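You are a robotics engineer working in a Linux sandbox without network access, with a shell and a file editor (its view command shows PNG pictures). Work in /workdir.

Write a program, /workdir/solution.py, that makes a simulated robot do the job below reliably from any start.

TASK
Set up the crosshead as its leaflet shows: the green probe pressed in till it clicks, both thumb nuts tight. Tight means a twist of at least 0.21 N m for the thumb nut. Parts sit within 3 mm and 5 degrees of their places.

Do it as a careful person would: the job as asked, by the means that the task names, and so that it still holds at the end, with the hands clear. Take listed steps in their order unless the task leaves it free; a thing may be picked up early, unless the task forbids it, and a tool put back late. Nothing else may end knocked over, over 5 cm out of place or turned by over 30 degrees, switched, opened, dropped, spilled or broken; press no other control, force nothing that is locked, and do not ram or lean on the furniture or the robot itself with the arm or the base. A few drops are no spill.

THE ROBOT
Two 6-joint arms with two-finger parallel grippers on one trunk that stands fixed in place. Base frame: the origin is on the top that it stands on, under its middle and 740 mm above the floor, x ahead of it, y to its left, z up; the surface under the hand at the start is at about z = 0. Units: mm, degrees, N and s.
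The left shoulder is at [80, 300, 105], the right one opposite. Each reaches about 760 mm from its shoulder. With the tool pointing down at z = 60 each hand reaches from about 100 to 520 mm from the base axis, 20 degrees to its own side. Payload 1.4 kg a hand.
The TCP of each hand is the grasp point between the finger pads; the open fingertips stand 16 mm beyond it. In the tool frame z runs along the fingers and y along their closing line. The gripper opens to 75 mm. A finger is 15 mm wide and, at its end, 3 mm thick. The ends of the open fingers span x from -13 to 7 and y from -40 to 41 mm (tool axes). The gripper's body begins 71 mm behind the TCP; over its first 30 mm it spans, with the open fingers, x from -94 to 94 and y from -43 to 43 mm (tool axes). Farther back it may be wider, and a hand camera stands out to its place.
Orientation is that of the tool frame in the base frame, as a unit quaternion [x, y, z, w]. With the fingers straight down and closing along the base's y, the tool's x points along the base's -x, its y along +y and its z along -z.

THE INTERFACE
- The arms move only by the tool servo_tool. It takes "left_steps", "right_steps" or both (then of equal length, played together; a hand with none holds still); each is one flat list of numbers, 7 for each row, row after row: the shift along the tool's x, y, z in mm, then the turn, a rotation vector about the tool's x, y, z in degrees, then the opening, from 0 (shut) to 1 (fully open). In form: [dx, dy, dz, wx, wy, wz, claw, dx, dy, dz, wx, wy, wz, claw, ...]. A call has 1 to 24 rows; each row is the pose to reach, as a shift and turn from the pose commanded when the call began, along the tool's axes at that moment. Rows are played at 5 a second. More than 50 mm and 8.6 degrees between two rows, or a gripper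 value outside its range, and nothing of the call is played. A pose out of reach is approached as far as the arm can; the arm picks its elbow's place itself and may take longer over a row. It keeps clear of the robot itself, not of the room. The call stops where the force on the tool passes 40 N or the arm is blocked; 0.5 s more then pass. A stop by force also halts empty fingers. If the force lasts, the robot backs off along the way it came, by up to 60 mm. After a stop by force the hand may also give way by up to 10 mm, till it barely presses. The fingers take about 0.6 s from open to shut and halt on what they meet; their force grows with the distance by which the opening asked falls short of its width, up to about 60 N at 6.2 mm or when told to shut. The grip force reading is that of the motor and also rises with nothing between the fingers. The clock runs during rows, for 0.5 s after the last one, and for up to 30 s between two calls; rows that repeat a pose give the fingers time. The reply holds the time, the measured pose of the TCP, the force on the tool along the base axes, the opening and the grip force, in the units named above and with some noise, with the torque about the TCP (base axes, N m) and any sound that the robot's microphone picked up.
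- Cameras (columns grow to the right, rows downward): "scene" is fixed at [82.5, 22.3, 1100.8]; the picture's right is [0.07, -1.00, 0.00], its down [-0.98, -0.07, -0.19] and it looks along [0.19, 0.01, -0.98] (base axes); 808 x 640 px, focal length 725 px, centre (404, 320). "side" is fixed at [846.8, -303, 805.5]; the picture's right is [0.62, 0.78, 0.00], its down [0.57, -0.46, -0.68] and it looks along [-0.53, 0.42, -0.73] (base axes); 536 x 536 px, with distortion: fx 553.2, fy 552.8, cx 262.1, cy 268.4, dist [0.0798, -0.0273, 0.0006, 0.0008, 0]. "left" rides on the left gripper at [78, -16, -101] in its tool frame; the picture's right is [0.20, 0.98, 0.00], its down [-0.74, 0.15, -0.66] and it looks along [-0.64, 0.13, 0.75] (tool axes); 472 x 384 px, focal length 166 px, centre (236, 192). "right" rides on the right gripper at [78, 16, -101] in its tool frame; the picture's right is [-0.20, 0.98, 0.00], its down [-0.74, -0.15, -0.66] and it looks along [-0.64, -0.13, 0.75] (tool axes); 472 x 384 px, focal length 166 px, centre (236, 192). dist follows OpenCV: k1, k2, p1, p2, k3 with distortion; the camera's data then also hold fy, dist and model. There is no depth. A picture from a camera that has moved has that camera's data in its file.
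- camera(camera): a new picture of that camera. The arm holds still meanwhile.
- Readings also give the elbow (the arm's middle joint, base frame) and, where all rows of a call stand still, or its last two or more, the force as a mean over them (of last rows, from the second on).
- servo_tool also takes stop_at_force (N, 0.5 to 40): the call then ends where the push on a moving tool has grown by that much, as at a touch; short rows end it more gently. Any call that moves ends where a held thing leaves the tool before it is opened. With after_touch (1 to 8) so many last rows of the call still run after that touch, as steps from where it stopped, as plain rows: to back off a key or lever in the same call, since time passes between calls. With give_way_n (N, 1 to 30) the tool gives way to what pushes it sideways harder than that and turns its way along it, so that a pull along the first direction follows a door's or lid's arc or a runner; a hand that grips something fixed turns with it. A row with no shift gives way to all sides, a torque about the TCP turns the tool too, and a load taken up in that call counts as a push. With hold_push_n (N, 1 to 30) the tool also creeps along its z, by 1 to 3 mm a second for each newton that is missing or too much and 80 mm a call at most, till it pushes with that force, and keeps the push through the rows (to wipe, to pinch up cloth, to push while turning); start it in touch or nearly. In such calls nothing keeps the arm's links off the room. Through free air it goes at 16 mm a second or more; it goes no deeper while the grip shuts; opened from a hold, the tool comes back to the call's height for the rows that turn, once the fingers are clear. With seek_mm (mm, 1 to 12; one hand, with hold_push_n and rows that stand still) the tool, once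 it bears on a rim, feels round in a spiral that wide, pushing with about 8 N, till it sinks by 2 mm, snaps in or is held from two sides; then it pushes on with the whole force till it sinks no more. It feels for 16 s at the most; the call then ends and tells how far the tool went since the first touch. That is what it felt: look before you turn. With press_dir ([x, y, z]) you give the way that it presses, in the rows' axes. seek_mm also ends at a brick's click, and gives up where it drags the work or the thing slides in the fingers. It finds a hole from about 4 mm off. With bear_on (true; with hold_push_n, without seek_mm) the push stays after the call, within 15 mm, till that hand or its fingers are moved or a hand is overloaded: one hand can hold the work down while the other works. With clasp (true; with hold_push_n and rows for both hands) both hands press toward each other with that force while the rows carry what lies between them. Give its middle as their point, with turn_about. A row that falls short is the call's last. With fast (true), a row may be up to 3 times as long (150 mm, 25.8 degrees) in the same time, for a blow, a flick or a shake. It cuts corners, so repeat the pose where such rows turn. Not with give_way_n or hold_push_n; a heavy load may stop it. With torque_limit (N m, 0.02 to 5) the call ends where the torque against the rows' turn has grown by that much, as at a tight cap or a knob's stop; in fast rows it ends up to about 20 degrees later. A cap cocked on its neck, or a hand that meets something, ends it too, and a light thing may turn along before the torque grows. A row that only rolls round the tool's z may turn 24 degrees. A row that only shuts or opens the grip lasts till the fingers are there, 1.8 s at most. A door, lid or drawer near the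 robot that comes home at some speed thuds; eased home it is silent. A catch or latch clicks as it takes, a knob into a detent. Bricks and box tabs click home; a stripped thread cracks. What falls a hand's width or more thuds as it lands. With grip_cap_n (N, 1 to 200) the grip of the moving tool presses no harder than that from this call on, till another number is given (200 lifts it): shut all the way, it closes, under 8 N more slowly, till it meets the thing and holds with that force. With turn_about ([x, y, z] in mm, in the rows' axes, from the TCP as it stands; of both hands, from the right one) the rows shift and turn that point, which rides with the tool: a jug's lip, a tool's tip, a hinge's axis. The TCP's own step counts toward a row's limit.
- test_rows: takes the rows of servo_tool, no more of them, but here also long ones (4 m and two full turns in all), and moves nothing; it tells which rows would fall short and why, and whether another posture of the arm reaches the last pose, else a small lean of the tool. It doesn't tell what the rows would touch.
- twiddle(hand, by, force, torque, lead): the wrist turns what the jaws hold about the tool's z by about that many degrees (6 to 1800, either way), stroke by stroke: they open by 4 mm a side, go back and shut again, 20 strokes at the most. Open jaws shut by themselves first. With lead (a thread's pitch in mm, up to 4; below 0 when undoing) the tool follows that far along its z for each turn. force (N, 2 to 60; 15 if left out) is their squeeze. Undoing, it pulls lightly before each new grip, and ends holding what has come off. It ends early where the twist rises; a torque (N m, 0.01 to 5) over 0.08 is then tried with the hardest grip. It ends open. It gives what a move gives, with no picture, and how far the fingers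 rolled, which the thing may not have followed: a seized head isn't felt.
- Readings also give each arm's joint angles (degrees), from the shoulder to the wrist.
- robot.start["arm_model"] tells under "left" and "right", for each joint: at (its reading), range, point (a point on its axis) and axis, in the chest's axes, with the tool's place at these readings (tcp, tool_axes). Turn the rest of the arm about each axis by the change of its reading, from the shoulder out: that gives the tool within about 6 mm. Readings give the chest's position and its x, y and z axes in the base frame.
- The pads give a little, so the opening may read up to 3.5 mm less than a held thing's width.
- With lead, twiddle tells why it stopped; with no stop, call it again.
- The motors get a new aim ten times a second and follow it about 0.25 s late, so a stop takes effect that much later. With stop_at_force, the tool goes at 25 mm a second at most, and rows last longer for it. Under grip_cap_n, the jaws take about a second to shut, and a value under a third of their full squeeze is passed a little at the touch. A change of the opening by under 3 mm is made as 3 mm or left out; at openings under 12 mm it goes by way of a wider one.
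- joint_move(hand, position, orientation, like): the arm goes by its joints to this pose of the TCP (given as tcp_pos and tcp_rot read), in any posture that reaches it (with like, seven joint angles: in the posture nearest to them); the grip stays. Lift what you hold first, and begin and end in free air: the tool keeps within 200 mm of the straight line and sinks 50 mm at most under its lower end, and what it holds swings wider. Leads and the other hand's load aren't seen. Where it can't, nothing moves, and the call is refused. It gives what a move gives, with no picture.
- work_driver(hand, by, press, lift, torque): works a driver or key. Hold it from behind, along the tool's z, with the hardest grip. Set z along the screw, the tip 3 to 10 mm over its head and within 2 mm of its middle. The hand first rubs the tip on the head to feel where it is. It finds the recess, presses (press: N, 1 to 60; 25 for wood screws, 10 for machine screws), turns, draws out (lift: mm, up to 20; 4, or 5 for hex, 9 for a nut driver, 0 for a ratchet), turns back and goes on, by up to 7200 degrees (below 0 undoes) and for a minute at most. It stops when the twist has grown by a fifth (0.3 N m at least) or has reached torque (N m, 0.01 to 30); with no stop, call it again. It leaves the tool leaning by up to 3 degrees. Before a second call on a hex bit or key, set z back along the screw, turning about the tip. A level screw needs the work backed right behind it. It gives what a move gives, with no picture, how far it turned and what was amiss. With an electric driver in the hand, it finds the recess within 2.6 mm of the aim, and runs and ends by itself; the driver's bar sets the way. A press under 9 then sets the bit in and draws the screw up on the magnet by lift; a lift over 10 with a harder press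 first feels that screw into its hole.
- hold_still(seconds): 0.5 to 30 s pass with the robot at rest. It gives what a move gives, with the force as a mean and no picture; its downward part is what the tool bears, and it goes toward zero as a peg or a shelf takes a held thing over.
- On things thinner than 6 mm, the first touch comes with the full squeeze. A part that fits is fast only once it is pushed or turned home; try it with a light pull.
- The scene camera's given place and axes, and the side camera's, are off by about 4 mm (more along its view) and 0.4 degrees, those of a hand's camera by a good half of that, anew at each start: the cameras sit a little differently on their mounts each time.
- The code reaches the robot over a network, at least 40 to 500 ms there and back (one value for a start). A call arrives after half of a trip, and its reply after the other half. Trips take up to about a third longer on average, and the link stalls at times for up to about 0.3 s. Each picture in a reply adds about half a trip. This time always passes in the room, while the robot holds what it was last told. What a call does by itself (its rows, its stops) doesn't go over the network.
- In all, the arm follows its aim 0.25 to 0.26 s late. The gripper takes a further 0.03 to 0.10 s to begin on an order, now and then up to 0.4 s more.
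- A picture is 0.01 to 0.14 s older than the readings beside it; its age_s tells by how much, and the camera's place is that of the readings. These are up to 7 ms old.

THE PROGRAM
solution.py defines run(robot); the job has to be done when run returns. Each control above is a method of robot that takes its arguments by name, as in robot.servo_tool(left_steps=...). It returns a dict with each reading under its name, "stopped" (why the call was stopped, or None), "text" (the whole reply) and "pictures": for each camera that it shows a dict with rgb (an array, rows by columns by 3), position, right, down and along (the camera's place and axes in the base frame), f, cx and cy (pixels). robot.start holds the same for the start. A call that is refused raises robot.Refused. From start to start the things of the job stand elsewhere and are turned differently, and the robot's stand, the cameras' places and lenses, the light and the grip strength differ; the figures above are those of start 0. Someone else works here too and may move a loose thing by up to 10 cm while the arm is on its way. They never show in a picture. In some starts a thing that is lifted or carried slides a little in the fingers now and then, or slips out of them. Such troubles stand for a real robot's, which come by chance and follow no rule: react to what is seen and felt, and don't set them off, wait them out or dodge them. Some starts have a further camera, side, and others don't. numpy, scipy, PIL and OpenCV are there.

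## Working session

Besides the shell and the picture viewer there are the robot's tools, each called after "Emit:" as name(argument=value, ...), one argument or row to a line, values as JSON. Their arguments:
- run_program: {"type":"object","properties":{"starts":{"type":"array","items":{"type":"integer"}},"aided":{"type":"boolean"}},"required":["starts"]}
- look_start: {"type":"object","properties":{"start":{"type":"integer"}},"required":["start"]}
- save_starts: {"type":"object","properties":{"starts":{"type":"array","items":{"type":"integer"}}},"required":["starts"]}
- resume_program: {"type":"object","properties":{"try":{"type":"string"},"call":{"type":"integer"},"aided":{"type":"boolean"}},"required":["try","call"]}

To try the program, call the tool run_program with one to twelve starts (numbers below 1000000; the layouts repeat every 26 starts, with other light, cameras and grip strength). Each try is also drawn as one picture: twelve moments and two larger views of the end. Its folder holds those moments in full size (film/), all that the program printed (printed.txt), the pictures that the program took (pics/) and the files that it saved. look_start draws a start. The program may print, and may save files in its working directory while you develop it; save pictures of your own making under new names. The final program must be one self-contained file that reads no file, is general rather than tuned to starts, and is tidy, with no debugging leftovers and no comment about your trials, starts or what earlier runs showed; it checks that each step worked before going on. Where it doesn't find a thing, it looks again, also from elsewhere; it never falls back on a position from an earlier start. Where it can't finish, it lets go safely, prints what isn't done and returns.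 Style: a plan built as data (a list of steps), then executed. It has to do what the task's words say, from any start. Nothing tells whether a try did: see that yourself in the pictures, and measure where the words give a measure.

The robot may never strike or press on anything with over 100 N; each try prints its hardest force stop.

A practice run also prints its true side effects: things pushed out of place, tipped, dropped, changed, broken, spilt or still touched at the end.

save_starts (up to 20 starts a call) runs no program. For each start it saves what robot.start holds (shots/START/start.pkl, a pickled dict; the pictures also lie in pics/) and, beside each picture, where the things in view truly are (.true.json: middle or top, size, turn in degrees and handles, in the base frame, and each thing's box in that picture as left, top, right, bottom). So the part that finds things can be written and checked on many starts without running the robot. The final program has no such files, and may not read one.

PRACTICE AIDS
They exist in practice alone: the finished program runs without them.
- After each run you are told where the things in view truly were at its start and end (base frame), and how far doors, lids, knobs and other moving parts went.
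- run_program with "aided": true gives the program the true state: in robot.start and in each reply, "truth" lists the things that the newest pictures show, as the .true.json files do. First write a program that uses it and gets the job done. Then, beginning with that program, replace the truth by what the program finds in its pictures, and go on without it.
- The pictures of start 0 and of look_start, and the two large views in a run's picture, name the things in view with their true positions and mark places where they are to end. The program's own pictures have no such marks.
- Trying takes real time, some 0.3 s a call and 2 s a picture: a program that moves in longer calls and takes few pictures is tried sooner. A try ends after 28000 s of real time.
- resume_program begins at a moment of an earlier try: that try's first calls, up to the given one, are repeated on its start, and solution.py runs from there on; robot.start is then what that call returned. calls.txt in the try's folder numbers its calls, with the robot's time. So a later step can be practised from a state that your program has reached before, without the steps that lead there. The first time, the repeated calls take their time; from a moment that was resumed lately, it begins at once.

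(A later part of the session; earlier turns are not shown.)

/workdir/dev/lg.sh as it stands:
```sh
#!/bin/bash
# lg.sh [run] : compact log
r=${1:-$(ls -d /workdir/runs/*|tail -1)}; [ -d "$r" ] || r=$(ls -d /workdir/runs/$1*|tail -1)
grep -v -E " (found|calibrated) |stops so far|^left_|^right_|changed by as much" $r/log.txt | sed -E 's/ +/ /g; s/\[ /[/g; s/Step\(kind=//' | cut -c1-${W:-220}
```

Emit:
run_program(
  starts=[0,1,2,3,4,5],
  aided=true,
)

```text
start 0: the program ran to its end; ended at 1379 s after 1126 calls; force stops 0; side effects: none; picture: runs/026_start0/film.png
truly, at the start (base frame, mm): flow sleeve middle [339.0, 306.0, 20.0], turned -126.0 degrees; brass guider middle [468.0, 252.0, 22.0], turned -176.0 degrees; melt ring middle [242.0, 438.0, 8.0], turned 2.0 degrees; die carrier middle [524.0, 328.0, 11.0], turned 9.0 degrees; nosed die middle [230.0, 236.0, 13.0], turned -85.0 degrees; clamp plate middle [245.0, -90.0, 5.0], turned -106.0 degrees; thrust collar middle [448.0, 147.0, 5.0], turned 154.0 degrees; thrust collar middle [282.0, -207.0, 5.0], turned 37.0 degrees; cartridge heater middle [552.0, 87.0, 29.0], turned -161.0 degrees; cartridge heater middle [210.0, 9.0, 29.0], turned -168.0 degrees; cartridge heater middle [421.0, 26.0, 29.0], turned 98.0 degrees; cartridge heater middle [430.0, -316.0, 29.0], turned 170.0 degrees; thumb nut middle [325.0, -144.0, 7.0], turned 171.0 degrees; thumb nut middle [146.0, 137.0, 7.0], turned -137.0 degrees; heat probe middle [470.0, -5.0, 45.0], turned -90.0 degrees; die polish tin middle [680.0, -405.0, 18.0], turned -42.0 degrees
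truly, at the end (base frame, mm): flow sleeve middle [325.0, 125.0, 60.0], turned 155.0 degrees; brass guider middle [324.0, 125.0, 90.0], turned 105.0 degrees; melt ring middle [324.0, 126.0, 88.0], turned -109.0 degrees; die carrier middle [324.0, 126.0, 101.0], turned -50.0 degrees; nosed die middle [325.0, 125.0, 117.0], turned -165.0 degrees; clamp plate middle [325.0, 125.0, 126.0], turned -90.0 degrees; thrust collar middle [325.0, 83.0, 135.0], turned -55.0 degrees; thrust collar middle [326.0, 167.0, 136.0], turned 84.0 degrees; cartridge heater middle [285.0, 165.0, 61.0], turned -150.0 degrees; cartridge heater middle [365.0, 165.0, 61.0], turned -88.0 degrees; cartridge heater middle [365.0, 85.0, 61.0], turned 159.0 degrees; cartridge heater middle [285.0, 85.0, 61.0], turned 180.0 degrees; thumb nut middle [325.0, 83.0, 146.0], turned 26.0 degrees; thumb nut middle [325.0, 167.0, 147.0], turned -43.0 degrees; heat probe middle [283.0, 125.0, 69.0], turned -70.0 degrees

start 1: the program ran to its end; ended at 947 s after 562 calls; force stops 0; side effects: none; picture: runs/026_start1/film.png
truly, at the start (base frame, mm): flow sleeve middle [488.0, 87.0, 20.0], turned 98.0 degrees; brass guider middle [169.0, 221.0, 22.0], turned 98.0 degrees; melt ring middle [482.0, 192.0, 8.0], turned 86.0 degrees; die carrier middle [404.0, 273.0, 11.0], turned -112.0 degrees; nosed die middle [452.0, 419.0, 13.0], turned 93.0 degrees; clamp plate middle [370.0, -29.0, 5.0], turned 26.0 degrees; thrust collar middle [209.0, -64.0, 5.0], turned 8.0 degrees; thrust collar middle [329.0, -263.0, 5.0], turned -31.0 degrees; cartridge heater middle [318.0, -167.0, 29.0], turned 149.0 degrees; cartridge heater middle [501.0, -10.0, 29.0], turned 106.0 degrees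; cartridge heater middle [540.0, -47.0, 29.0], turned -94.0 degrees; cartridge heater middle [372.0, -157.0, 29.0], turned -88.0 degrees; thumb nut middle [151.0, 105.0, 7.0], turned -90.0 degrees; thumb nut middle [210.0, -119.0, 7.0], turned -153.0 degrees; heat probe middle [470.0, -5.0, 45.0], turned -90.0 degrees; crosshead leaflet middle [675.0, 164.0, 133.0], turned -91.0 degrees
truly, at the end (base frame, mm): flow sleeve middle [325.0, 125.0, 60.0], turned 58.0 degrees; brass guider middle [325.0, 125.0, 90.0], turned 9.0 degrees; melt ring middle [324.0, 124.0, 88.0], turned 26.0 degrees; die carrier middle [324.0, 125.0, 101.0], turned 156.0 degrees; nosed die middle [324.0, 125.0, 117.0], turned 12.0 degrees; clamp plate middle [325.0, 125.0, 126.0], turned 90.0 degrees; thrust collar middle [325.0, 167.0, 136.0], turned 37.0 degrees; thrust collar middle [325.0, 84.0, 136.0], turned 28.0 degrees; cartridge heater middle [365.0, 165.0, 61.0], turned 120.0 degrees; cartridge heater middle [285.0, 165.0, 61.0], turned 96.0 degrees; cartridge heater middle [285.0, 85.0, 61.0], turned -75.0 degrees; cartridge heater middle [365.0, 85.0, 61.0], turned 1.0 degrees; thumb nut middle [151.0, 105.0, 7.0], turned -90.0 degrees; thumb nut middle [325.0, 167.0, 148.0], turned -150.0 degrees; heat probe middle [283.0, 125.0, 69.0], turned -69.0 degrees
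"solution.py", line 1610, in run
    job.perform(step)
    ~~~~~~~~~~~^^^^^^
  File "solution.py", line 1669, in _perf
    _dump(job,[i for i,x in enumerate(PLAN) if x is step][0]); return _perform(job,step)
                                                                      ~~~~~~~~^^^^^^^^^^
  File "solution.py", line 1580, in perform
    raise Trouble("given up")
<run_path>.Trouble: given up

start 2: the program ran to its end; ended at 404 s after 302 calls; force stops 0; side effects: none; picture: runs/026_start2/film.png
truly, at the start (base frame, mm): flow sleeve middle [362.0, 373.0, 20.0], turned 159.0 degrees; brass guider middle [363.0, 286.0, 22.0], turned -138.0 degrees; melt ring middle [194.0, 58.0, 8.0], turned 44.0 degrees; die carrier middle [205.0, 326.0, 11.0], turned 148.0 degrees; nosed die middle [535.0, 462.0, 13.0], turned 108.0 degrees; clamp plate middle [289.0, -123.0, 5.0], turned -60.0 degrees; thrust collar middle [184.0, 239.0, 5.0], turned -128.0 degrees; thrust collar middle [354.0, -240.0, 5.0], turned -92.0 degrees; cartridge heater middle [478.0, 157.0, 29.0], turned 68.0 degrees; cartridge heater middle [88.0, -59.0, 29.0], turned -16.0 degrees; cartridge heater middle [509.0, 102.0, 29.0], turned 97.0 degrees; cartridge heater middle [521.0, 52.0, 29.0], turned 78.0 degrees; thumb nut middle [387.0, -94.0, 7.0], turned 106.0 degrees; thumb nut middle [400.0, 14.0, 7.0], turned -133.0 degrees; heat probe middle [470.0, -5.0, 45.0], turned -90.0 degrees; die polish tin middle [680.0, -405.0, 18.0], turned -42.0 degrees
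truly, at the end (base frame, mm): flow sleeve middle [325.0, 125.0, 60.0], turned 70.0 degrees; brass guider middle [324.0, 125.0, 90.0], turned 133.0 degrees; melt ring middle [324.0, 125.0, 88.0], turned 18.0 degrees; die carrier middle [324.0, 126.0, 101.0], turned 178.0 degrees; nosed die middle [323.0, 125.0, 117.0], turned 28.0 degrees; clamp plate middle [289.0, -123.0, 5.0], turned -60.0 degrees; thrust collar middle [184.0, 239.0, 5.0], turned -128.0 degrees; thrust collar middle [354.0, -240.0, 5.0], turned -92.0 degrees; cartridge heater middle [365.0, 85.0, 61.0], turned 68.0 degrees; cartridge heater middle [365.0, 165.0, 61.0], turned 5.0 degrees; cartridge heater middle [285.0, 165.0, 61.0], turned 118.0 degrees; cartridge heater middle [285.0, 85.0, 61.0], turned 117.0 degrees; thumb nut middle [387.0, -94.0, 7.0], turned 106.0 degrees; thumb nut middle [400.0, 14.0, 7.0], turned -133.0 degrees; heat probe middle [470.0, -5.0, 45.0], turned -90.0 degrees
"solution.py", line 1610, in run
    job.perform(step)
    ~~~~~~~~~~~^^^^^^
  File "solution.py", line 1669, in _perf
    _dump(job,[i for i,x in enumerate(PLAN) if x is step][0]); return _perform(job,step)
                                                                      ~~~~~~~~^^^^^^^^^^
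  File "solution.py", line 1580, in perform
    raise Trouble("given up")
<run_path>.Trouble: given up

start 3: the program ran to its end; ended at 1836 s after 1515 calls; force stops 0; side effects: none; picture: runs/026_start3/film.png
truly, at the start (base frame, mm): flow sleeve middle [476.0, 120.0, 20.0], turned -141.0 degrees; brass guider middle [125.0, 124.0, 22.0], turned -120.0 degrees; melt ring middle [389.0, 280.0, 8.0], turned -161.0 degrees; die carrier middle [264.0, 191.0, 11.0], turned 127.0 degrees; nosed die middle [506.0, 236.0, 13.0], turned -118.0 degrees; clamp plate middle [219.0, -38.0, 5.0], turned -60.0 degrees; thrust collar middle [170.0, 194.0, 5.0], turned -111.0 degrees; thrust collar middle [368.0, -284.0, 5.0], turned 52.0 degrees; cartridge heater middle [352.0, -139.0, 29.0], turned 85.0 degrees; cartridge heater middle [466.0, 17.0, 29.0], turned 101.0 degrees; cartridge heater middle [284.0, -131.0, 29.0], turned 120.0 degrees; cartridge heater middle [257.0, -307.0, 29.0], turned -175.0 degrees; thumb nut middle [602.0, -228.0, 7.0], turned -10.0 degrees; thumb nut middle [372.0, -61.0, 7.0], turned 26.0 degrees; heat probe middle [470.0, -55.0, 45.0], turned -90.0 degrees; copper paste tin middle [710.0, -345.0, 30.0], turned -52.0 degrees
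truly, at the end (base frame, mm): flow sleeve middle [325.0, 75.0, 60.0], turned 170.0 degrees; brass guider middle [325.0, 75.0, 90.0], turned -170.0 degrees; melt ring middle [325.0, 76.0, 88.0], turned 129.0 degrees; die carrier middle [324.0, 76.0, 101.0], turned 128.0 degrees; nosed die middle [324.0, 76.0, 117.0], turned -168.0 degrees; clamp plate middle [325.0, 75.0, 126.0], turned -91.0 degrees; thrust collar middle [325.0, 33.0, 135.0], turned -156.0 degrees; thrust collar middle [326.0, 117.0, 136.0], turned 110.0 degrees; cartridge heater middle [285.0, 115.0, 61.0], turned 125.0 degrees; cartridge heater middle [365.0, 35.0, 61.0], turned 171.0 degrees; cartridge heater middle [365.0, 115.0, 61.0], turned 90.0 degrees; cartridge heater middle [285.0, 35.0, 61.0], turned -135.0 degrees; thumb nut middle [325.0, 33.0, 146.0], turned -163.0 degrees; thumb nut middle [325.0, 117.0, 147.0], turned -176.0 degrees; heat probe middle [283.0, 75.0, 69.0], turned -120.0 degrees

start 4: the program ran to its end; ended at 145 s after 104 calls; force stops 1, the hardest at 53 N; side effects: none; picture: runs/026_start4/film.png
truly, at the start (base frame, mm): flow sleeve middle [173.0, -169.0, 20.0], turned 45.0 degrees; brass guider middle [466.0, 116.0, 22.0], turned -100.0 degrees; melt ring middle [464.0, -92.0, 8.0], turned 154.0 degrees; die carrier middle [248.0, 129.0, 11.0], turned -57.0 degrees; nosed die middle [139.0, -50.0, 13.0], turned 78.0 degrees; clamp plate middle [488.0, -562.0, 5.0], turned -147.0 degrees; thrust collar middle [361.0, -53.0, 5.0], turned 89.0 degrees; thrust collar middle [313.0, -321.0, 5.0], turned -44.0 degrees; cartridge heater middle [170.0, -255.0, 29.0], turned -1.0 degrees; cartridge heater middle [353.0, -353.0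, 29.0], turned 2.0 degrees; cartridge heater middle [542.0, -228.0, 29.0], turned -32.0 degrees; cartridge heater middle [261.0, -372.0, 29.0], turned 33.0 degrees; thumb nut middle [480.0, -208.0, 7.0], turned 173.0 degrees; thumb nut middle [524.0, -364.0, 7.0], turned 151.0 degrees; heat probe middle [470.0, -305.0, 45.0], turned -90.0 degrees; tooling clipboard middle [650.0, 305.0, 6.0], turned -83.0 degrees
truly, at the end (base frame, mm): flow sleeve middle [325.0, -175.0, 60.0], turned 113.0 degrees; brass guider middle [326.0, -169.0, 95.0], turned -7.0 degrees; melt ring middle [464.0, -92.0, 8.0], turned 154.0 degrees; die carrier middle [248.0, 129.0, 11.0], turned -57.0 degrees; nosed die middle [139.0, -50.0, 13.0], turned 78.0 degrees; clamp plate middle [488.0, -562.0, 5.0], turned -147.0 degrees; thrust collar middle [361.0, -53.0, 5.0], turned 89.0 degrees; thrust collar middle [313.0, -321.0, 5.0], turned -44.0 degrees; cartridge heater middle [170.0, -255.0, 29.0], turned -1.0 degrees; cartridge heater middle [353.0, -353.0, 29.0], turned 2.0 degrees; cartridge heater middle [542.0, -228.0, 29.0], turned -32.0 degrees; cartridge heater middle [261.0, -372.0, 29.0], turned 33.0 degrees; thumb nut middle [480.0, -208.0, 7.0], turned 173.0 degrees; thumb nut middle [524.0, -364.0, 7.0], turned 151.0 degrees; heat probe middle [470.0, -305.0, 45.0], turned -90.0 degrees
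"solution.py", line 1610, in run
    job.perform(step)
    ~~~~~~~~~~~^^^^^^
  File "solution.py", line 1669, in _perf
    _dump(job,[i for i,x in enumerate(PLAN) if x is step][0]); return _perform(job,step)
                                                                      ~~~~~~~~^^^^^^^^^^
  File "solution.py", line 1580, in perform
    raise Trouble("given up")
<run_path>.Trouble: given up

start 5: the program ran to its end; ended at 98 s after 41 calls; force stops 0; side effects: none; picture: runs/026_start5/film.png
truly, at the start (base frame, mm): flow sleeve middle [579.0, 511.0, 20.0], turned 124.0 degrees; brass guider middle [398.0, 458.0, 22.0], turned -34.0 degrees; melt ring middle [483.0, 266.0, 8.0], turned 30.0 degrees; die carrier middle [399.0, 358.0, 11.0], turned 118.0 degrees; nosed die middle [511.0, 378.0, 13.0], turned -68.0 degrees; clamp plate middle [211.0, 345.0, 5.0], turned 138.0 degrees; thrust collar middle [159.0, 74.0, 5.0], turned -143.0 degrees; thrust collar middle [464.0, 182.0, 5.0], turned -147.0 degrees; cartridge heater middle [173.0, 161.0, 29.0], turned 29.0 degrees; cartridge heater middle [267.0, -211.0, 29.0], turned -126.0 degrees; cartridge heater middle [283.0, -120.0, 29.0], turned 137.0 degrees; cartridge heater middle [250.0, 91.0, 29.0], turned 158.0 degrees; thumb nut middle [149.0, -225.0, 7.0], turned 67.0 degrees; thumb nut middle [184.0, 225.0, 7.0], turned 139.0 degrees; heat probe middle [329.0, 18.0, 45.0], turned -135.0 degrees; copper paste tin middle [293.0, -357.0, 30.0], turned -97.0 degrees
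truly, at the end (base frame, mm): flow sleeve middle [579.0, 511.0, 20.0], turned 124.0 degrees; brass guider middle [398.0, 458.0, 22.0], turned -34.0 degrees; melt ring middle [483.0, 266.0, 8.0], turned 30.0 degrees; die carrier middle [399.0, 358.0, 11.0], turned 118.0 degrees; nosed die middle [511.0, 378.0, 13.0], turned -68.0 degrees; clamp plate middle [211.0, 345.0, 5.0], turned 138.0 degrees; thrust collar middle [159.0, 74.0, 5.0], turned -143.0 degrees; thrust collar middle [464.0, 182.0, 5.0], turned -147.0 degrees; cartridge heater middle [173.0, 161.0, 29.0], turned 29.0 degrees; cartridge heater middle [267.0, -211.0, 29.0], turned -126.0 degrees; cartridge heater middle [283.0, -120.0, 29.0], turned 137.0 degrees; cartridge heater middle [250.0, 91.0, 29.0], turned 158.0 degrees; thumb nut middle [149.0, -225.0, 7.0], turned 67.0 degrees; thumb nut middle [184.0, 225.0, 7.0], turned 139.0 degrees; heat probe middle [329.0, 18.0, 45.0], turned -135.0 degrees; die polish tin middle [194.0, -414.0, 18.0], turned -87.0 degrees
"solution.py", line 1610, in run
    job.perform(step)
    ~~~~~~~~~~~^^^^^^
  File "solution.py", line 1669, in _perf
    _dump(job,[i for i,x in enumerate(PLAN) if x is step][0]); return _perform(job,step)
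                                                                      ~~~~~~~~^^^^^^^^^^
  File "solution.py", line 1580, in perform
    raise Trouble("given up")
<run_path>.Trouble: given up
```

```bash
cd /workdir; for s in 0 1 2 4 5; do echo "== $s"; W=150 dev/lg.sh 026_start$s | grep -E " hold |verified|TROUBLE|slid|STOPPED|END|KEY| seat " | grep -v " seat " | sed -E 's/^([0-9]+) t[0-9]+/\1/' | awk '/hold|verified/{ if ($2=="hold") printf "%s | ", $0; else print; next} {print}' | cut -c1-170; done
```

```text
== 0
17 hold sleeve (0, 0, 40) left 2.65 10.00 0.00 280.00 | 43 verified sleeve 0.65 63 [-0.44 -0.34 -0.83]
43 hold guider (0, 0, 68.5) left 3.18 10.00 350.00 270.00 | 72 verified guider 0.64 60 [-0.82 -0.82 -0.22]
73 hold ring (0, 0, 80) left 2.50 10.00 40.00 290.00 | 98 verified ring 0.74 109 [-0.27 0.32 -1.05]
98 hold carrier (0, 0, 90) left 3.38 15.00 0.00 300.00 | 110 #40 slid carrier agree 0.62 n 141 [1.11 0.44 -0.98 0.08 -0.74 0. ]
112 #44 slid carrier agree 0.66 n 140 [1.99 -0.06 -1.6 -0.04 -0.87 -0. ]
125 verified carrier 0.80 141 [-0.62 -0.47 -2.35]
126 hold die (0, 0, 104) left 3.17 10.00 10.00 290.00 | 149 verified die 0.88 80 [0.69 0.84 0.68]
149 hold heater (40, 40, 32.5) left 3.93 5.00 300.00 20.00 | 182 verified heater 0.88 102 [0.67 -0.5 -1.75]
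197 hold heater (40, -40, 32.5) right 7.34 55.00 40.00 100.00 | 210 #81 slid heater agree 0.68 n 137 [1.98 -0. -1.43 -0.6 1.95 0.01]
224 verified heater 0.77 91 [3.77 -0.44 -0.78]
224 hold heater (-40, 40, 32.5) left 4.63 30.00 340.00 350.00 | 256 verified heater 0.87 100 [-0.43 -1.68 -1.6 ]
256 hold heater (-40, -40, 32.5) right 4.96 30.00 0.00 10.00 | 286 verified heater 0.73 98 [-0.06 -0.4 0.1 ]
286 hold probe (-42, 0, 46) left 5.81 40.00 340.00 0.00 | 309 slid [4.75 -0.68 -0.02]
333 KEY servo_tool heard snap
337 verified probe 0.88 82 [0.46 0.13 0.28]
337 hold plate (0, 0, 121) left 5.61 20.00 253.76 270.26 | 366 verified plate 0.80 105 [-0.34 -0.47 -0.78]
366 hold collar (0, 42, 131) left 4.50 30.00 290.00 330.00 | 393 verified collar 0.96 45 [-0.75 0.23 0.3 ]
393 hold collar (0, -42, 131) left 9.28 -10.00 50.00 200.00 | 423 verified collar 1.00 46 [-0.03 1.63 -0.78]
424 hold nut (0, 42, 140) left 3.37 15.00 330.00 330.00 | 444 slid [-0.87 3.88 -0.01]
452 slid [3.19 1.79 0. ]
458 slid [-1.76 -0.6 -0. ]
469 verified nut 0.96 94 [-1.24 -3.49 4.89]
525 verified run down 0.83 93 [-0.95 -2.28 -1.49]
525 hold nut (0, -42, 140) left 3.93 25.00 300.00 320.00 | 545 slid [-0.54 3.38 -0.02]
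555 verified nut 0.95 88 [-1.77 -2.98 5.92]
611 verified run down 0.93 93 [-0.93 -2.18 -0.86]
971 STOPPED stopped in row 3 (left hand): the held thing left the tool; the commanded pose is now the measured one
971 TROUBLE the hand slid off the nut
1126 END real 2719
== 1
17 hold sleeve (0, 0, 40) left 3.83 20.00 330.00 290.00 | 49 verified sleeve 0.82 78 [0.11 0.07 1.23]
50 hold guider (0, 0, 68.5) left 7.80 0.00 0.00 270.00 | 78 verified guider 0.78 108 [-1.59 -0.42 -1.75]
78 hold ring (0, 0, 80) left 3.31 15.00 350.00 290.00 | 103 verified ring 0.78 110 [-0.85 0.09 -0.19]
103 hold carrier (0, 0, 90) left 2.94 10.00 0.00 290.00 | 108 TROUBLE the carrier is not where it was
113 hold carrier (0, 0, 90) left 3.52 10.00 20.00 290.00 | 125 #42 slid carrier agree 0.68 n 140 [1.7 0.27 -1.91 0.1 -1.17 0. ]
127 #46 slid carrier agree 0.62 n 138 [1.18 0.19 -1.2 0.32 -0.81 0. ]
138 verified carrier 0.76 119 [-1.36 -0.24 -1.97]
138 hold die (0, 0, 104) left 3.10 15.00 20.00 300.00 | 164 verified die 0.91 79 [0.15 1.02 1.05]
164 hold heater (40, 40, 32.5) left 8.67 60.00 300.00 270.00 | 193 verified heater 0.88 89 [-0.17 -0.27 0.2 ]
208 hold heater (40, -40, 32.5) right 7.62 50.00 20.00 110.00 | 239 verified heater 0.83 93 [3.75 -0.04 -1.18]
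239 hold heater (-40, 40, 32.5) left 5.33 35.00 350.00 340.00 | 270 verified heater 0.92 96 [-0.98 -0.46 -0.52]
270 hold heater (-40, -40, 32.5) right 5.42 40.00 20.00 40.00 | 294 slid [8.18 0.43 0.1 ]
301 slid [1.68 2.06 0.04]
316 verified heater 0.90 97 [1.48 -1.13 0.11]
316 hold probe (-42, 0, 46) left 5.87 40.00 340.00 0.00 | 349 KEY servo_tool heard snap
353 verified probe 0.89 82 [-0.05 -0.5 -0.12]
353 hold plate (0, 0, 121) right 6.12 35.00 25.81 89.52 | 385 verified plate 0.86 104 [0.3 0.37 -0.22]
385 hold collar (0, 42, 131) left 3.09 20.00 290.00 330.00 | 403 #137 slid collar agree 0.62 n 57 [-0.12 0.14 0.05 -0.07 -0.17 -0. ]
415 verified collar 0.95 40 [-1.09 -0.69 -0.06]
415 hold collar (0, -42, 131) right 4.18 25.00 0.00 50.00 | 445 verified collar 1.00 38 [0.7 -0.05 0.06]
445 hold nut (0, 42, 140) left 3.32 20.00 290.00 330.00 | 472 slid [-0.87 4.46 -0.01]
479 slid [-0.9 -0.64 -0. ]
485 slid [-1.39 0.43 -0. ]
497 verified nut 0.98 94 [-1.28 -3.75 5.31]
554 verified run down 0.81 93 [-1.01 -3.7 -3.3 ]
554 TROUBLE no way to take the nut
559 TROUBLE no way to take the nut
560 TROUBLE no way to take the nut
561 TROUBLE no way to take the nut
562 END real 939
== 2
18 hold sleeve (0, 0, 40) left 2.66 10.00 10.00 280.00 | 46 verified sleeve 0.78 73 [-0.39 0.12 -0.44]
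46 hold guider (0, 0, 68.5) left 2.69 10.00 0.00 270.00 | 68 slid [-1.75 1.29 0. ]
80 verified guider 0.62 67 [-0.95 -0.68 -0.81]
80 hold ring (0, 0, 80) left 2.75 10.00 280.00 290.00 | 85 TROUBLE the ring is not where it was
91 hold ring (0, 0, 80) left 2.78 10.00 320.00 290.00 | 119 verified ring 0.79 110 [0.56 -0.12 -0.3 ]
120 hold carrier (0, 0, 90) left 5.80 -5.00 50.00 80.00 | 150 verified carrier 0.97 131 [1.03 1.19 -1.36]
150 hold die (0, 0, 104) left 3.77 20.00 20.00 300.00 | 176 verified die 0.96 77 [0.22 1.63 0.55]
177 hold heater (40, 40, 32.5) left 4.98 5.00 0.00 20.00 | 207 verified heater 0.91 98 [0.16 -0.32 -0.66]
207 hold heater (40, -40, 32.5) left 5.22 5.00 340.00 340.00 | 236 verified heater 0.83 103 [0.02 -0.45 -0.54]
236 hold heater (-40, 40, 32.5) left 4.33 30.00 330.00 350.00 | 249 #84 slid heater agree 0.68 n 134 [1.05 -0.16 0.35 0.34 2.35 -0.01]
266 verified heater 0.88 99 [-0.16 -0.77 -0.48]
266 hold heater (-40, -40, 32.5) left 5.27 30.00 330.00 10.00 | 294 verified heater 0.79 99 [0.17 0.5 0.84]
294 TROUBLE no way to take the probe
299 TROUBLE no way to take the probe
300 TROUBLE no way to take the probe
301 TROUBLE no way to take the probe
302 END real 411
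== 4
18 hold sleeve (0, 0, 40) right 3.06 10.00 20.00 80.00 | 45 verified sleeve 0.77 74 [-0.19 0.12 0.47]
45 hold guider (0, 0, 68.5) right 7.03 30.00 50.00 90.00 | 69 slid [-1.18 0.06 -0. ]
75 slid [-0.43 -1.3 0.01]
88 STOPPED stopped in row 3 (right hand): the force on the tool passed its limit at 53 N (the readings are from after the stop); the commanded po
90 #31 slid guider agree 0.35 n 79 [-3.24 0.34 -8.06 -0.3 8.65 0.04]
90 slid [-2.88 -4.55 10.69]
95 TROUBLE the right hand was held back
101 TROUBLE no way to take the guider
102 TROUBLE no way to take the guider
103 TROUBLE no way to take the guider
104 END real 160
== 5
17 hold sleeve (0, 0, 40) left 7.41 55.00 20.00 30.00 | 19 TROUBLE the sleeve is not where it was
23 hold sleeve (0, 0, 40) left 7.41 55.00 20.00 30.00 | 25 TROUBLE the sleeve is not where it was
29 hold sleeve (0, 0, 40) left 7.41 55.00 20.00 30.00 | 31 TROUBLE the sleeve is not where it was
35 hold sleeve (0, 0, 40) left 7.41 55.00 20.00 30.00 | 37 TROUBLE the sleeve is not where it was
41 END real 77
```

```bash
cd /workdir && nproc; W=150 dev/lg.sh 026_start3 | grep -E "verified|TROUBLE|slid|STOPPED|END|KEY" | tail -22; W=190 dev/lg.sh 026_start0 | awk '$1>=469' | grep -v -E "swept|STATE" | awk '$1<=530 || ($1>=611 && $1<=760)' | cut -c1-150 | head -120
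```

```text
2
344 t415 verified probe 0.92 82 [-0.21 -1.1 -0.35]
375 t459 verified plate 0.83 109 [0.22 0.22 -0.73]
391 t486 #136 slid collar agree 0.71 n 57 [0.35 0.03 -1.06 -0.04 10.1 0. ]
407 t501 verified collar 1.00 37 [0.29 -0.42 0.57]
437 t529 verified collar 0.98 43 [-0.14 -0.42 0.7 ]
461 t564 slid [-0.83 3.11 -0.01]
468 t570 slid [-1.05 -0.12 -0.01]
479 t579 verified nut 0.97 94 [-1.27 -3.59 5.4 ]
536 t691 verified run down 0.95 93 [-1.45 -3.28 -2.5 ]
553 t720 #175 slid nut agree 0.73 n 75 [0.9 0.02 -0.35 0.23 1.69 -0. ]
563 t728 slid [2.15 3.68 0.01]
576 t739 verified nut 0.97 91 [2.15 -2.8 6.02]
644 t872 verified run down 0.92 93 [-1.14 -2.84 -1.5 ]
807 t1046 STOPPED stopped in row 4 (left hand): the held thing left the tool; the commanded pose is now the measured one
807 t1046 TROUBLE the hand slid off the nut
822 t1077 STOPPED stopped in row 4 (left hand): the held thing left the tool; the commanded pose is now the measured one
822 t1077 TROUBLE the hand slid off the nut
837 t1107 STOPPED stopped in row 4 (left hand): the held thing left the tool; the commanded pose is now the measured one
837 t1107 TROUBLE the hand slid off the nut
1428 t1728 STOPPED stopped in row 4 (left hand): the held thing left the tool; the commanded pose is now the measured one
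1428 t1728 TROUBLE the hand slid off the nut
1515 t1836 END real 4435
469 t576 #163 locate block agree 0.89 n 122 [0.31 0.53 0.44 -0.04 -0.23 0.05]
469 t576 #164 locate nut agree 0.96 n 94 [-0.61 -3.19 -1.68 0.11 -0.11 -0. ]
469 t576 verified nut 0.96 94 [-1.24 -3.49 4.89]
469 t576 strokes left 0.00 52.68 -107.32
471 t578 #165 locate block agree 0.92 n 127 [-0.82 0.26 0.28 -0.01 -0.08 -0.07]
471 t578 #166 locate block agree 0.92 n 127 [-0.6 0.18 0.2 -0.01 -0.09 -0.08]
476 t587 stroke 160.00 27.10 [-1.29 0.21 -0.91 0. -0.39 -0.13] [0.02 0.05 0.09]
481 t596 stroke 320.00 28.80 [-1.34 0.92 -0.87 -0.22 -0.39 -0.13] [0.01 0.01 0.09]
485 t604 stroke 480.00 26.80 [-1.64 -0.06 -0.08 -0.04 -0.42 -0.14] [0.06 -0.07 0.06]
489 t612 stroke 640.00 29.30 [-1.4 0.55 -0.95 -0.1 -0.42 -0.17] [-0.08 -0.09 0.07]
493 t620 stroke 800.00 27.50 [-1.58 0.63 -1.05 -0.16 -0.49 -0.16] [-0.04 -0.20 0.06]
497 t629 stroke 960.00 29.30 [-1.12 0.33 -0.56 -0.05 -0.36 -0.12] [0.00 -0.10 0.11]
501 t637 stroke 1120.00 27.50 [-1.07 0.1 -0.59 0.01 -0.33 -0.11] [0.00 -0.17 0.12]
505 t645 stroke 1280.00 29.50 [-1.91 0.13 -1.24 -0.06 -0.56 -0.15] [-0.06 -0.20 0.10]
509 t653 stroke 1440.00 27.50 [-1.51 0.58 -1.12 -0.15 -0.46 -0.12] [0.06 -0.16 0.08]
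513 t661 stroke 1600.00 29.50 [-2. -0.14 -1.44 0.01 -0.56 -0.15] [0.10 0.01 0.09]
517 t669 stroke 1760.00 27.50 [-1.8 0.87 -1.58 -0.19 -0.56 -0.17] [0.00 -0.17 0.08]
521 t676 stroke 1872.00 29.50 [-2.1 0.67 -1.63 -0.19 -0.54 -0.15] [-0.07 0.11 0.07]
525 t680 TRUTH thumb nut [325. 167. 148.] 0
525 t680 #167 locate block agree 0.92 n 128 [0.47 0.44 0.98 -0.16 -0.26 0.05]
525 t680 #168 locate nut agree 0.83 n 93 [-0.12 -2.09 -0.62 -0.08 -0.04 0.01]
525 t680 verified run down 0.83 93 [-0.95 -2.28 -1.49]
525 t680 hold nut (0, -42, 140) left 3.93 25.00 300.00 320.00
527 t684 #169 locate nut agree 0.92 n 94 [-1.44 -5.81 -4.51 -0.07 0.08 0. ]
527 t684 sighted nut [324.23 -153.22 -4.42] [323.84 -149.16 -0. ] 0.86
530 t688 #170 locate nut agree 0.98 n 90 [2.2 -1.59 -2.14 0.17 0.08 -0.01]
530 t688 sighted nut [325.96 -150.84 -2.11] [324.41 -148.91 -0. ] 0.89
611 t817 TRUTH thumb nut [325. 83. 148.] 0
611 t817 #183 locate block agree 0.93 n 94 [0.28 0.2 0.18 -0.09 -0.25 0.15]
611 t817 #184 locate nut agree 0.93 n 93 [-0.51 -1.98 -0.61 0.06 -0.05 -0.06]
611 t817 verified run down 0.93 93 [-0.93 -2.18 -0.86]
611 t817 strokes left 5.00 40.19 -119.81
613 t819 #185 locate block agree 0.94 n 96 [-0.1 -0.03 0.16 0.05 -0.22 0.07]
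613 t819 #186 locate block agree 0.93 n 93 [-0.08 -0. 0.08 0.05 -0.18 0.1 ]
618 t826 snug 10.19 0.03 [-0.12 -0.16 0.07]
619 t828 snug -19.81 0.09 [0.07 0.07 0.08]
620 t829 snug -49.81 0.06 [0.13 -0.25 0.10]
621 t831 snug -79.81 0.10 [0.05 0.26 0.08]
622 t832 snug -109.81 0.07 [0.02 0.23 0.07]
623 t833 snug -119.81 0.09 [-0.18 -0.26 0.05]
623 t833 snug -119.81 0.09 [-0.18 -0.26 0.05]
627 t839 snug 10.19 0.04 [-0.17 -0.09 0.09]
628 t841 snug -19.81 0.08 [-0.17 0.04 0.06]
629 t842 snug -49.81 0.08 [-0.12 0.09 0.07]
630 t843 snug -79.81 0.11 [-0.03 0.10 0.07]
631 t845 snug -109.81 0.09 [0.06 0.10 0.10]
632 t846 snug -119.81 0.06 [0.01 -0.09 0.08]
632 t846 snug -119.81 0.06 [0.01 -0.09 0.08]
636 t852 snug 10.19 0.11 [-0.13 -0.09 0.08]
637 t853 snug -19.81 0.12 [-0.18 0.01 0.12]
638 t855 snug -49.81 0.20 [-0.10 -0.02 0.18]
642 t859 twist 0.51 1.77 27.10 [-0.04 0.52 -0.1 -0.09 0.01 -0.24] [0.32 0.37 0.16]
643 t860 twist 0.51 1.47 27.10 [-0.42 -0.05 -0.08 0. -0.07 -0.26] [0.03 0.23 0.14]
644 t861 twist 0.51 1.35 27.10 [-0.3 -0.05 -0.08 -0.01 -0.03 -0.29] [-0.18 0.07 0.19]
645 t862 twist 0.51 1.32 27.10 [-0.48 -0.19 -0.13 0.05 -0.09 -0.28] [0.27 0.30 0.15]
646 t863 twist 0.51 1.38 27.10 [-0.49 -0.12 -0.13 0.02 -0.08 -0.27] [-0.05 0.23 0.14]
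647 t864 twist 0.51 1.22 27.10 [-0.32 -0.25 0.09 0.07 -0.05 -0.3 ] [0.44 0.31 0.19]
648 t865 twist 0.51 1.19 27.10 [-0.13 -0.2 0.09 0.04 0.02 -0.32] [0.36 0.35 0.30]
649 t866 twist 0.51 1.04 27.10 [-0.27 -0.21 0.05 0.05 -0.04 -0.33] [0.34 0.22 0.15]
650 t867 twist 0.51 1.01 27.10 [-0.15 -0.12 0.04 0.03 -0.01 -0.35] [0.36 0.25 0.19]
651 t868 twist 0.51 1.33 27.10 [-0.24 -0.26 0.04 0.07 -0.02 -0.29] [0.53 0.34 0.24]
652 t869 twist 0.51 0.98 27.10 [-0.35 -0.16 -0.07 0.03 -0.06 -0.34] [0.38 0.24 0.20]
653 t870 twist 0.51 1.04 27.10 [-0.25 -0.39 0.07 0.1 -0.02 -0.33] [0.55 0.26 0.21]
654 t871 twist 0.51 0.93 27.10 [-0.27 -0.08 -0.05 0.01 -0.05 -0.35] [0.43 0.20 0.22]
655 t872 twist 0.51 0.96 27.10 [-0.09 -0.1 0.11 0.02 0.01 -0.36] [0.30 0.19 0.22]
656 t873 twist 0.51 0.97 27.10 [-0.22 -0.33 0.09 0.09 -0.03 -0.34] [0.35 0.17 0.19]
657 t874 twist 0.51 0.93 27.10 [-0.19 -0.14 0.03 0.03 -0.02 -0.36] [0.38 0.19 0.19]
658 t875 twist 0.51 0.94 27.10 [-0.12 -0.25 0.06 0.06 -0. -0.35] [0.41 0.18 0.21]
659 t876 twist 0.51 0.93 27.10 [-0.16 -0.21 0.08 0.06 -0.01 -0.36] [0.40 0.23 0.15]
660 t877 twist 0.51 0.81 27.10 [-0.3 -0.17 0.02 0.04 -0.05 -0.37] [0.28 0.27 0.20]
661 t878 twist 0.51 0.69 27.10 [0. 0.03 0.03 -0.01 0.02 -0.4 ] [0.14 0.19 0.19]
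662 t878 twist 0.51 0.92 27.10 [-0.25 -0.27 0.05 0.07 -0.04 -0.35] [0.33 0.20 0.21]
663 t880 twist 0.51 0.65 27.10 [-0.19 -0.11 -0.01 0.02 -0.03 -0.4 ] [0.09 0.18 0.24]
664 t880 twist 0.51 0.82 27.10 [-0.18 -0.19 0.04 0.05 -0.03 -0.37] [0.37 0.19 0.18]
665 t881 twist 0.51 0.70 27.10 [-0.07 -0.35 0.17 0.09 0.01 -0.39] [0.36 0.19 0.27]
666 t882 twist 0.51 0.72 27.10 [-0.18 -0.09 -0.01 0.02 -0.03 -0.39] [0.42 0.20 0.27]
671 t889 snug 10.19 0.35 [0.00 0.03 0.26]
675 t893 twist 0.51 1.04 28.80 [-0.15 -0.29 0.01 0.11 -0.01 -0.34] [0.48 0.37 0.34]
676 t894 twist 0.51 1.09 28.80 [0.59 0.29 0.55 -0.02 0.15 -0.37] [0.45 0.30 0.19]
677 t895 twist 0.51 0.80 28.80 [0.13 -0.31 0.24 0.09 0.07 -0.38] [0.42 0.34 0.24]
678 t896 twist 0.51 0.65 28.80 [-0.17 -0.2 0.05 0.06 -0.03 -0.4 ] [0.48 0.40 0.25]
679 t897 twist 0.51 0.90 28.80 [-0.35 -0.08 -0.04 0.01 -0.06 -0.35] [0.45 0.37 0.25]
680 t898 twist 0.51 0.77 28.80 [-0.04 -0.27 0.11 0.07 0.02 -0.38] [0.46 0.35 0.26]
681 t899 twist 0.51 0.79 28.80 [0.09 -0.31 0.27 0.09 0.06 -0.38] [0.49 0.30 0.24]
682 t900 twist 0.51 0.70 28.80 [-0.17 0.07 0.07 -0.03 -0.02 -0.4 ] [0.19 0.29 0.16]
683 t901 twist 0.51 0.73 28.80 [0.15 -0.42 0.28 0.11 0.07 -0.39] [0.42 0.37 0.22]
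684 t902 twist 0.51 0.69 29.00 [0.26 -0.29 0.33 0.08 0.11 -0.41] [0.24 0.34 0.23]
685 t903 twist 0.51 0.73 29.00 [-0.12 0. -0.01 -0. -0.01 -0.39] [0.32 0.33 0.22]
686 t904 twist 0.51 0.84 29.00 [0.18 -0.5 0.44 0.15 0.1 -0.37] [0.43 0.33 0.33]
687 t904 twist 0.51 0.75 29.00 [-0.12 0.03 -0.07 -0.02 -0.01 -0.39] [0.39 0.37 0.21]
688 t906 twist 0.51 0.76 29.00 [0.03 0.05 0.04 -0.01 0.03 -0.39] [0.13 0.19 0.27]
689 t906 twist 0.51 0.64 29.00 [0.2 -0.07 0.27 0.03 0.09 -0.42] [0.07 0.21 0.20]
690 t907 twist 0.51 0.83 29.00 [0.03 -0.47 0.25 0.13 0.05 -0.37] [0.49 0.28 0.19]
691 t908 twist 0.51 0.58 29.00 [-0.26 -0.18 -0.02 0.03 -0.04 -0.41] [0.54 0.34 0.20]
692 t909 twist 0.51 0.81 29.00 [-0.08 0.11 0.08 -0.03 0.01 -0.38] [0.21 0.24 0.16]
693 t910 twist 0.51 0.73 29.00 [-0.02 -0.22 0.01 0.05 0.02 -0.39] [-0.05 0.05 0.22]
694 t911 twist 0.51 0.71 29.00 [-0.18 -0.1 -0.01 0.02 -0.02 -0.39] [0.37 0.26 0.25]
695 t912 twist 0.51 0.72 29.00 [-0.12 -0.07 0.02 0.01 -0.01 -0.39] [0.39 0.22 0.29]
696 t913 twist 0.51 0.71 29.00 [-0.18 -0.16 0.03 0.04 -0.02 -0.39] [0.42 0.32 0.32]
697 t914 twist 0.51 0.83 29.00 [-0.19 -0.07 0.01 -0. -0.02 -0.37] [0.22 0.17 0.28]
698 t915 twist 0.51 0.90 28.80 [-0.07 -0.14 0.06 0.04 0.01 -0.36] [0.30 0.17 0.27]
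699 t916 twist 0.51 0.68 28.80 [0.01 -0.15 0.05 0.03 0.02 -0.4 ] [0.03 0.05 0.23]
704 t923 snug 10.19 0.33 [0.10 0.05 0.18]
708 t926 twist 0.51 2.78 27.30 [-0.15 0.09 0.11 0.01 -0.01 -0.07] [0.05 0.10 0.07]
709 t927 twist 0.51 1.42 27.10 [-0.5 -0.26 0.04 0.07 -0.04 -0.26] [0.03 0.27 0.14]
710 t928 twist 0.51 0.88 27.10 [0.09 -0.48 0.45 0.13 0.07 -0.36] [0.22 0.33 0.16]
711 t929 twist 0.51 0.77 27.10 [-0.16 -0.6 0.17 0.16 0.01 -0.37] [0.32 0.43 0.31]
712 t930 twist 0.51 0.89 27.10 [-0.27 0.02 0.02 0. -0.06 -0.36] [0.16 0.35 0.23]
713 t931 twist 0.51 0.54 27.10 [-0.2 -0.17 0.05 0.03 -0.03 -0.42] [0.39 0.32 0.24]
714 t932 twist 0.51 0.80 27.10 [-0.11 -0.16 -0.01 0.05 -0.01 -0.38] [0.30 0.36 0.27]
715 t933 twist 0.51 0.91 27.10 [-0.02 -0.76 0.45 0.21 0.04 -0.35] [0.46 0.39 0.32]
716 t934 twist 0.51 0.62 27.10 [-0.23 0.12 -0.08 -0.05 -0.05 -0.41] [0.36 0.38 0.25]
717 t935 twist 0.51 0.74 27.10 [-0.1 -0.14 0.09 0.04 -0. -0.39] [0.25 0.26 0.30]
718 t936 twist 0.51 0.65 27.10 [-0.08 -0.3 0.15 0.08 0.01 -0.4 ] [0.47 0.41 0.26]
719 t937 twist 0.51 0.50 27.10 [-0.06 -0.15 0.08 0.04 -0. -0.43] [0.26 0.23 0.24]
720 t938 twist 0.51 0.71 27.10 [-0.2 -0.14 0.05 0.04 -0.03 -0.39] [0.27 0.27 0.25]
721 t939 twist 0.51 0.67 27.10 [0.08 -0.27 0.31 0.09 0.05 -0.4 ] [0.31 0.30 0.25]
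722 t940 twist 0.51 0.66 27.10 [-0.15 -0.25 -0.02 0.06 -0.02 -0.4 ] [0.30 0.27 0.25]
723 t941 twist 0.51 0.71 27.10 [-0.2 -0.09 0.03 0.02 -0.03 -0.39] [0.22 0.29 0.30]
724 t942 twist 0.51 0.60 27.10 [-0.1 -0.25 -0.11 0.06 -0.01 -0.41] [0.52 0.29 0.17]
```

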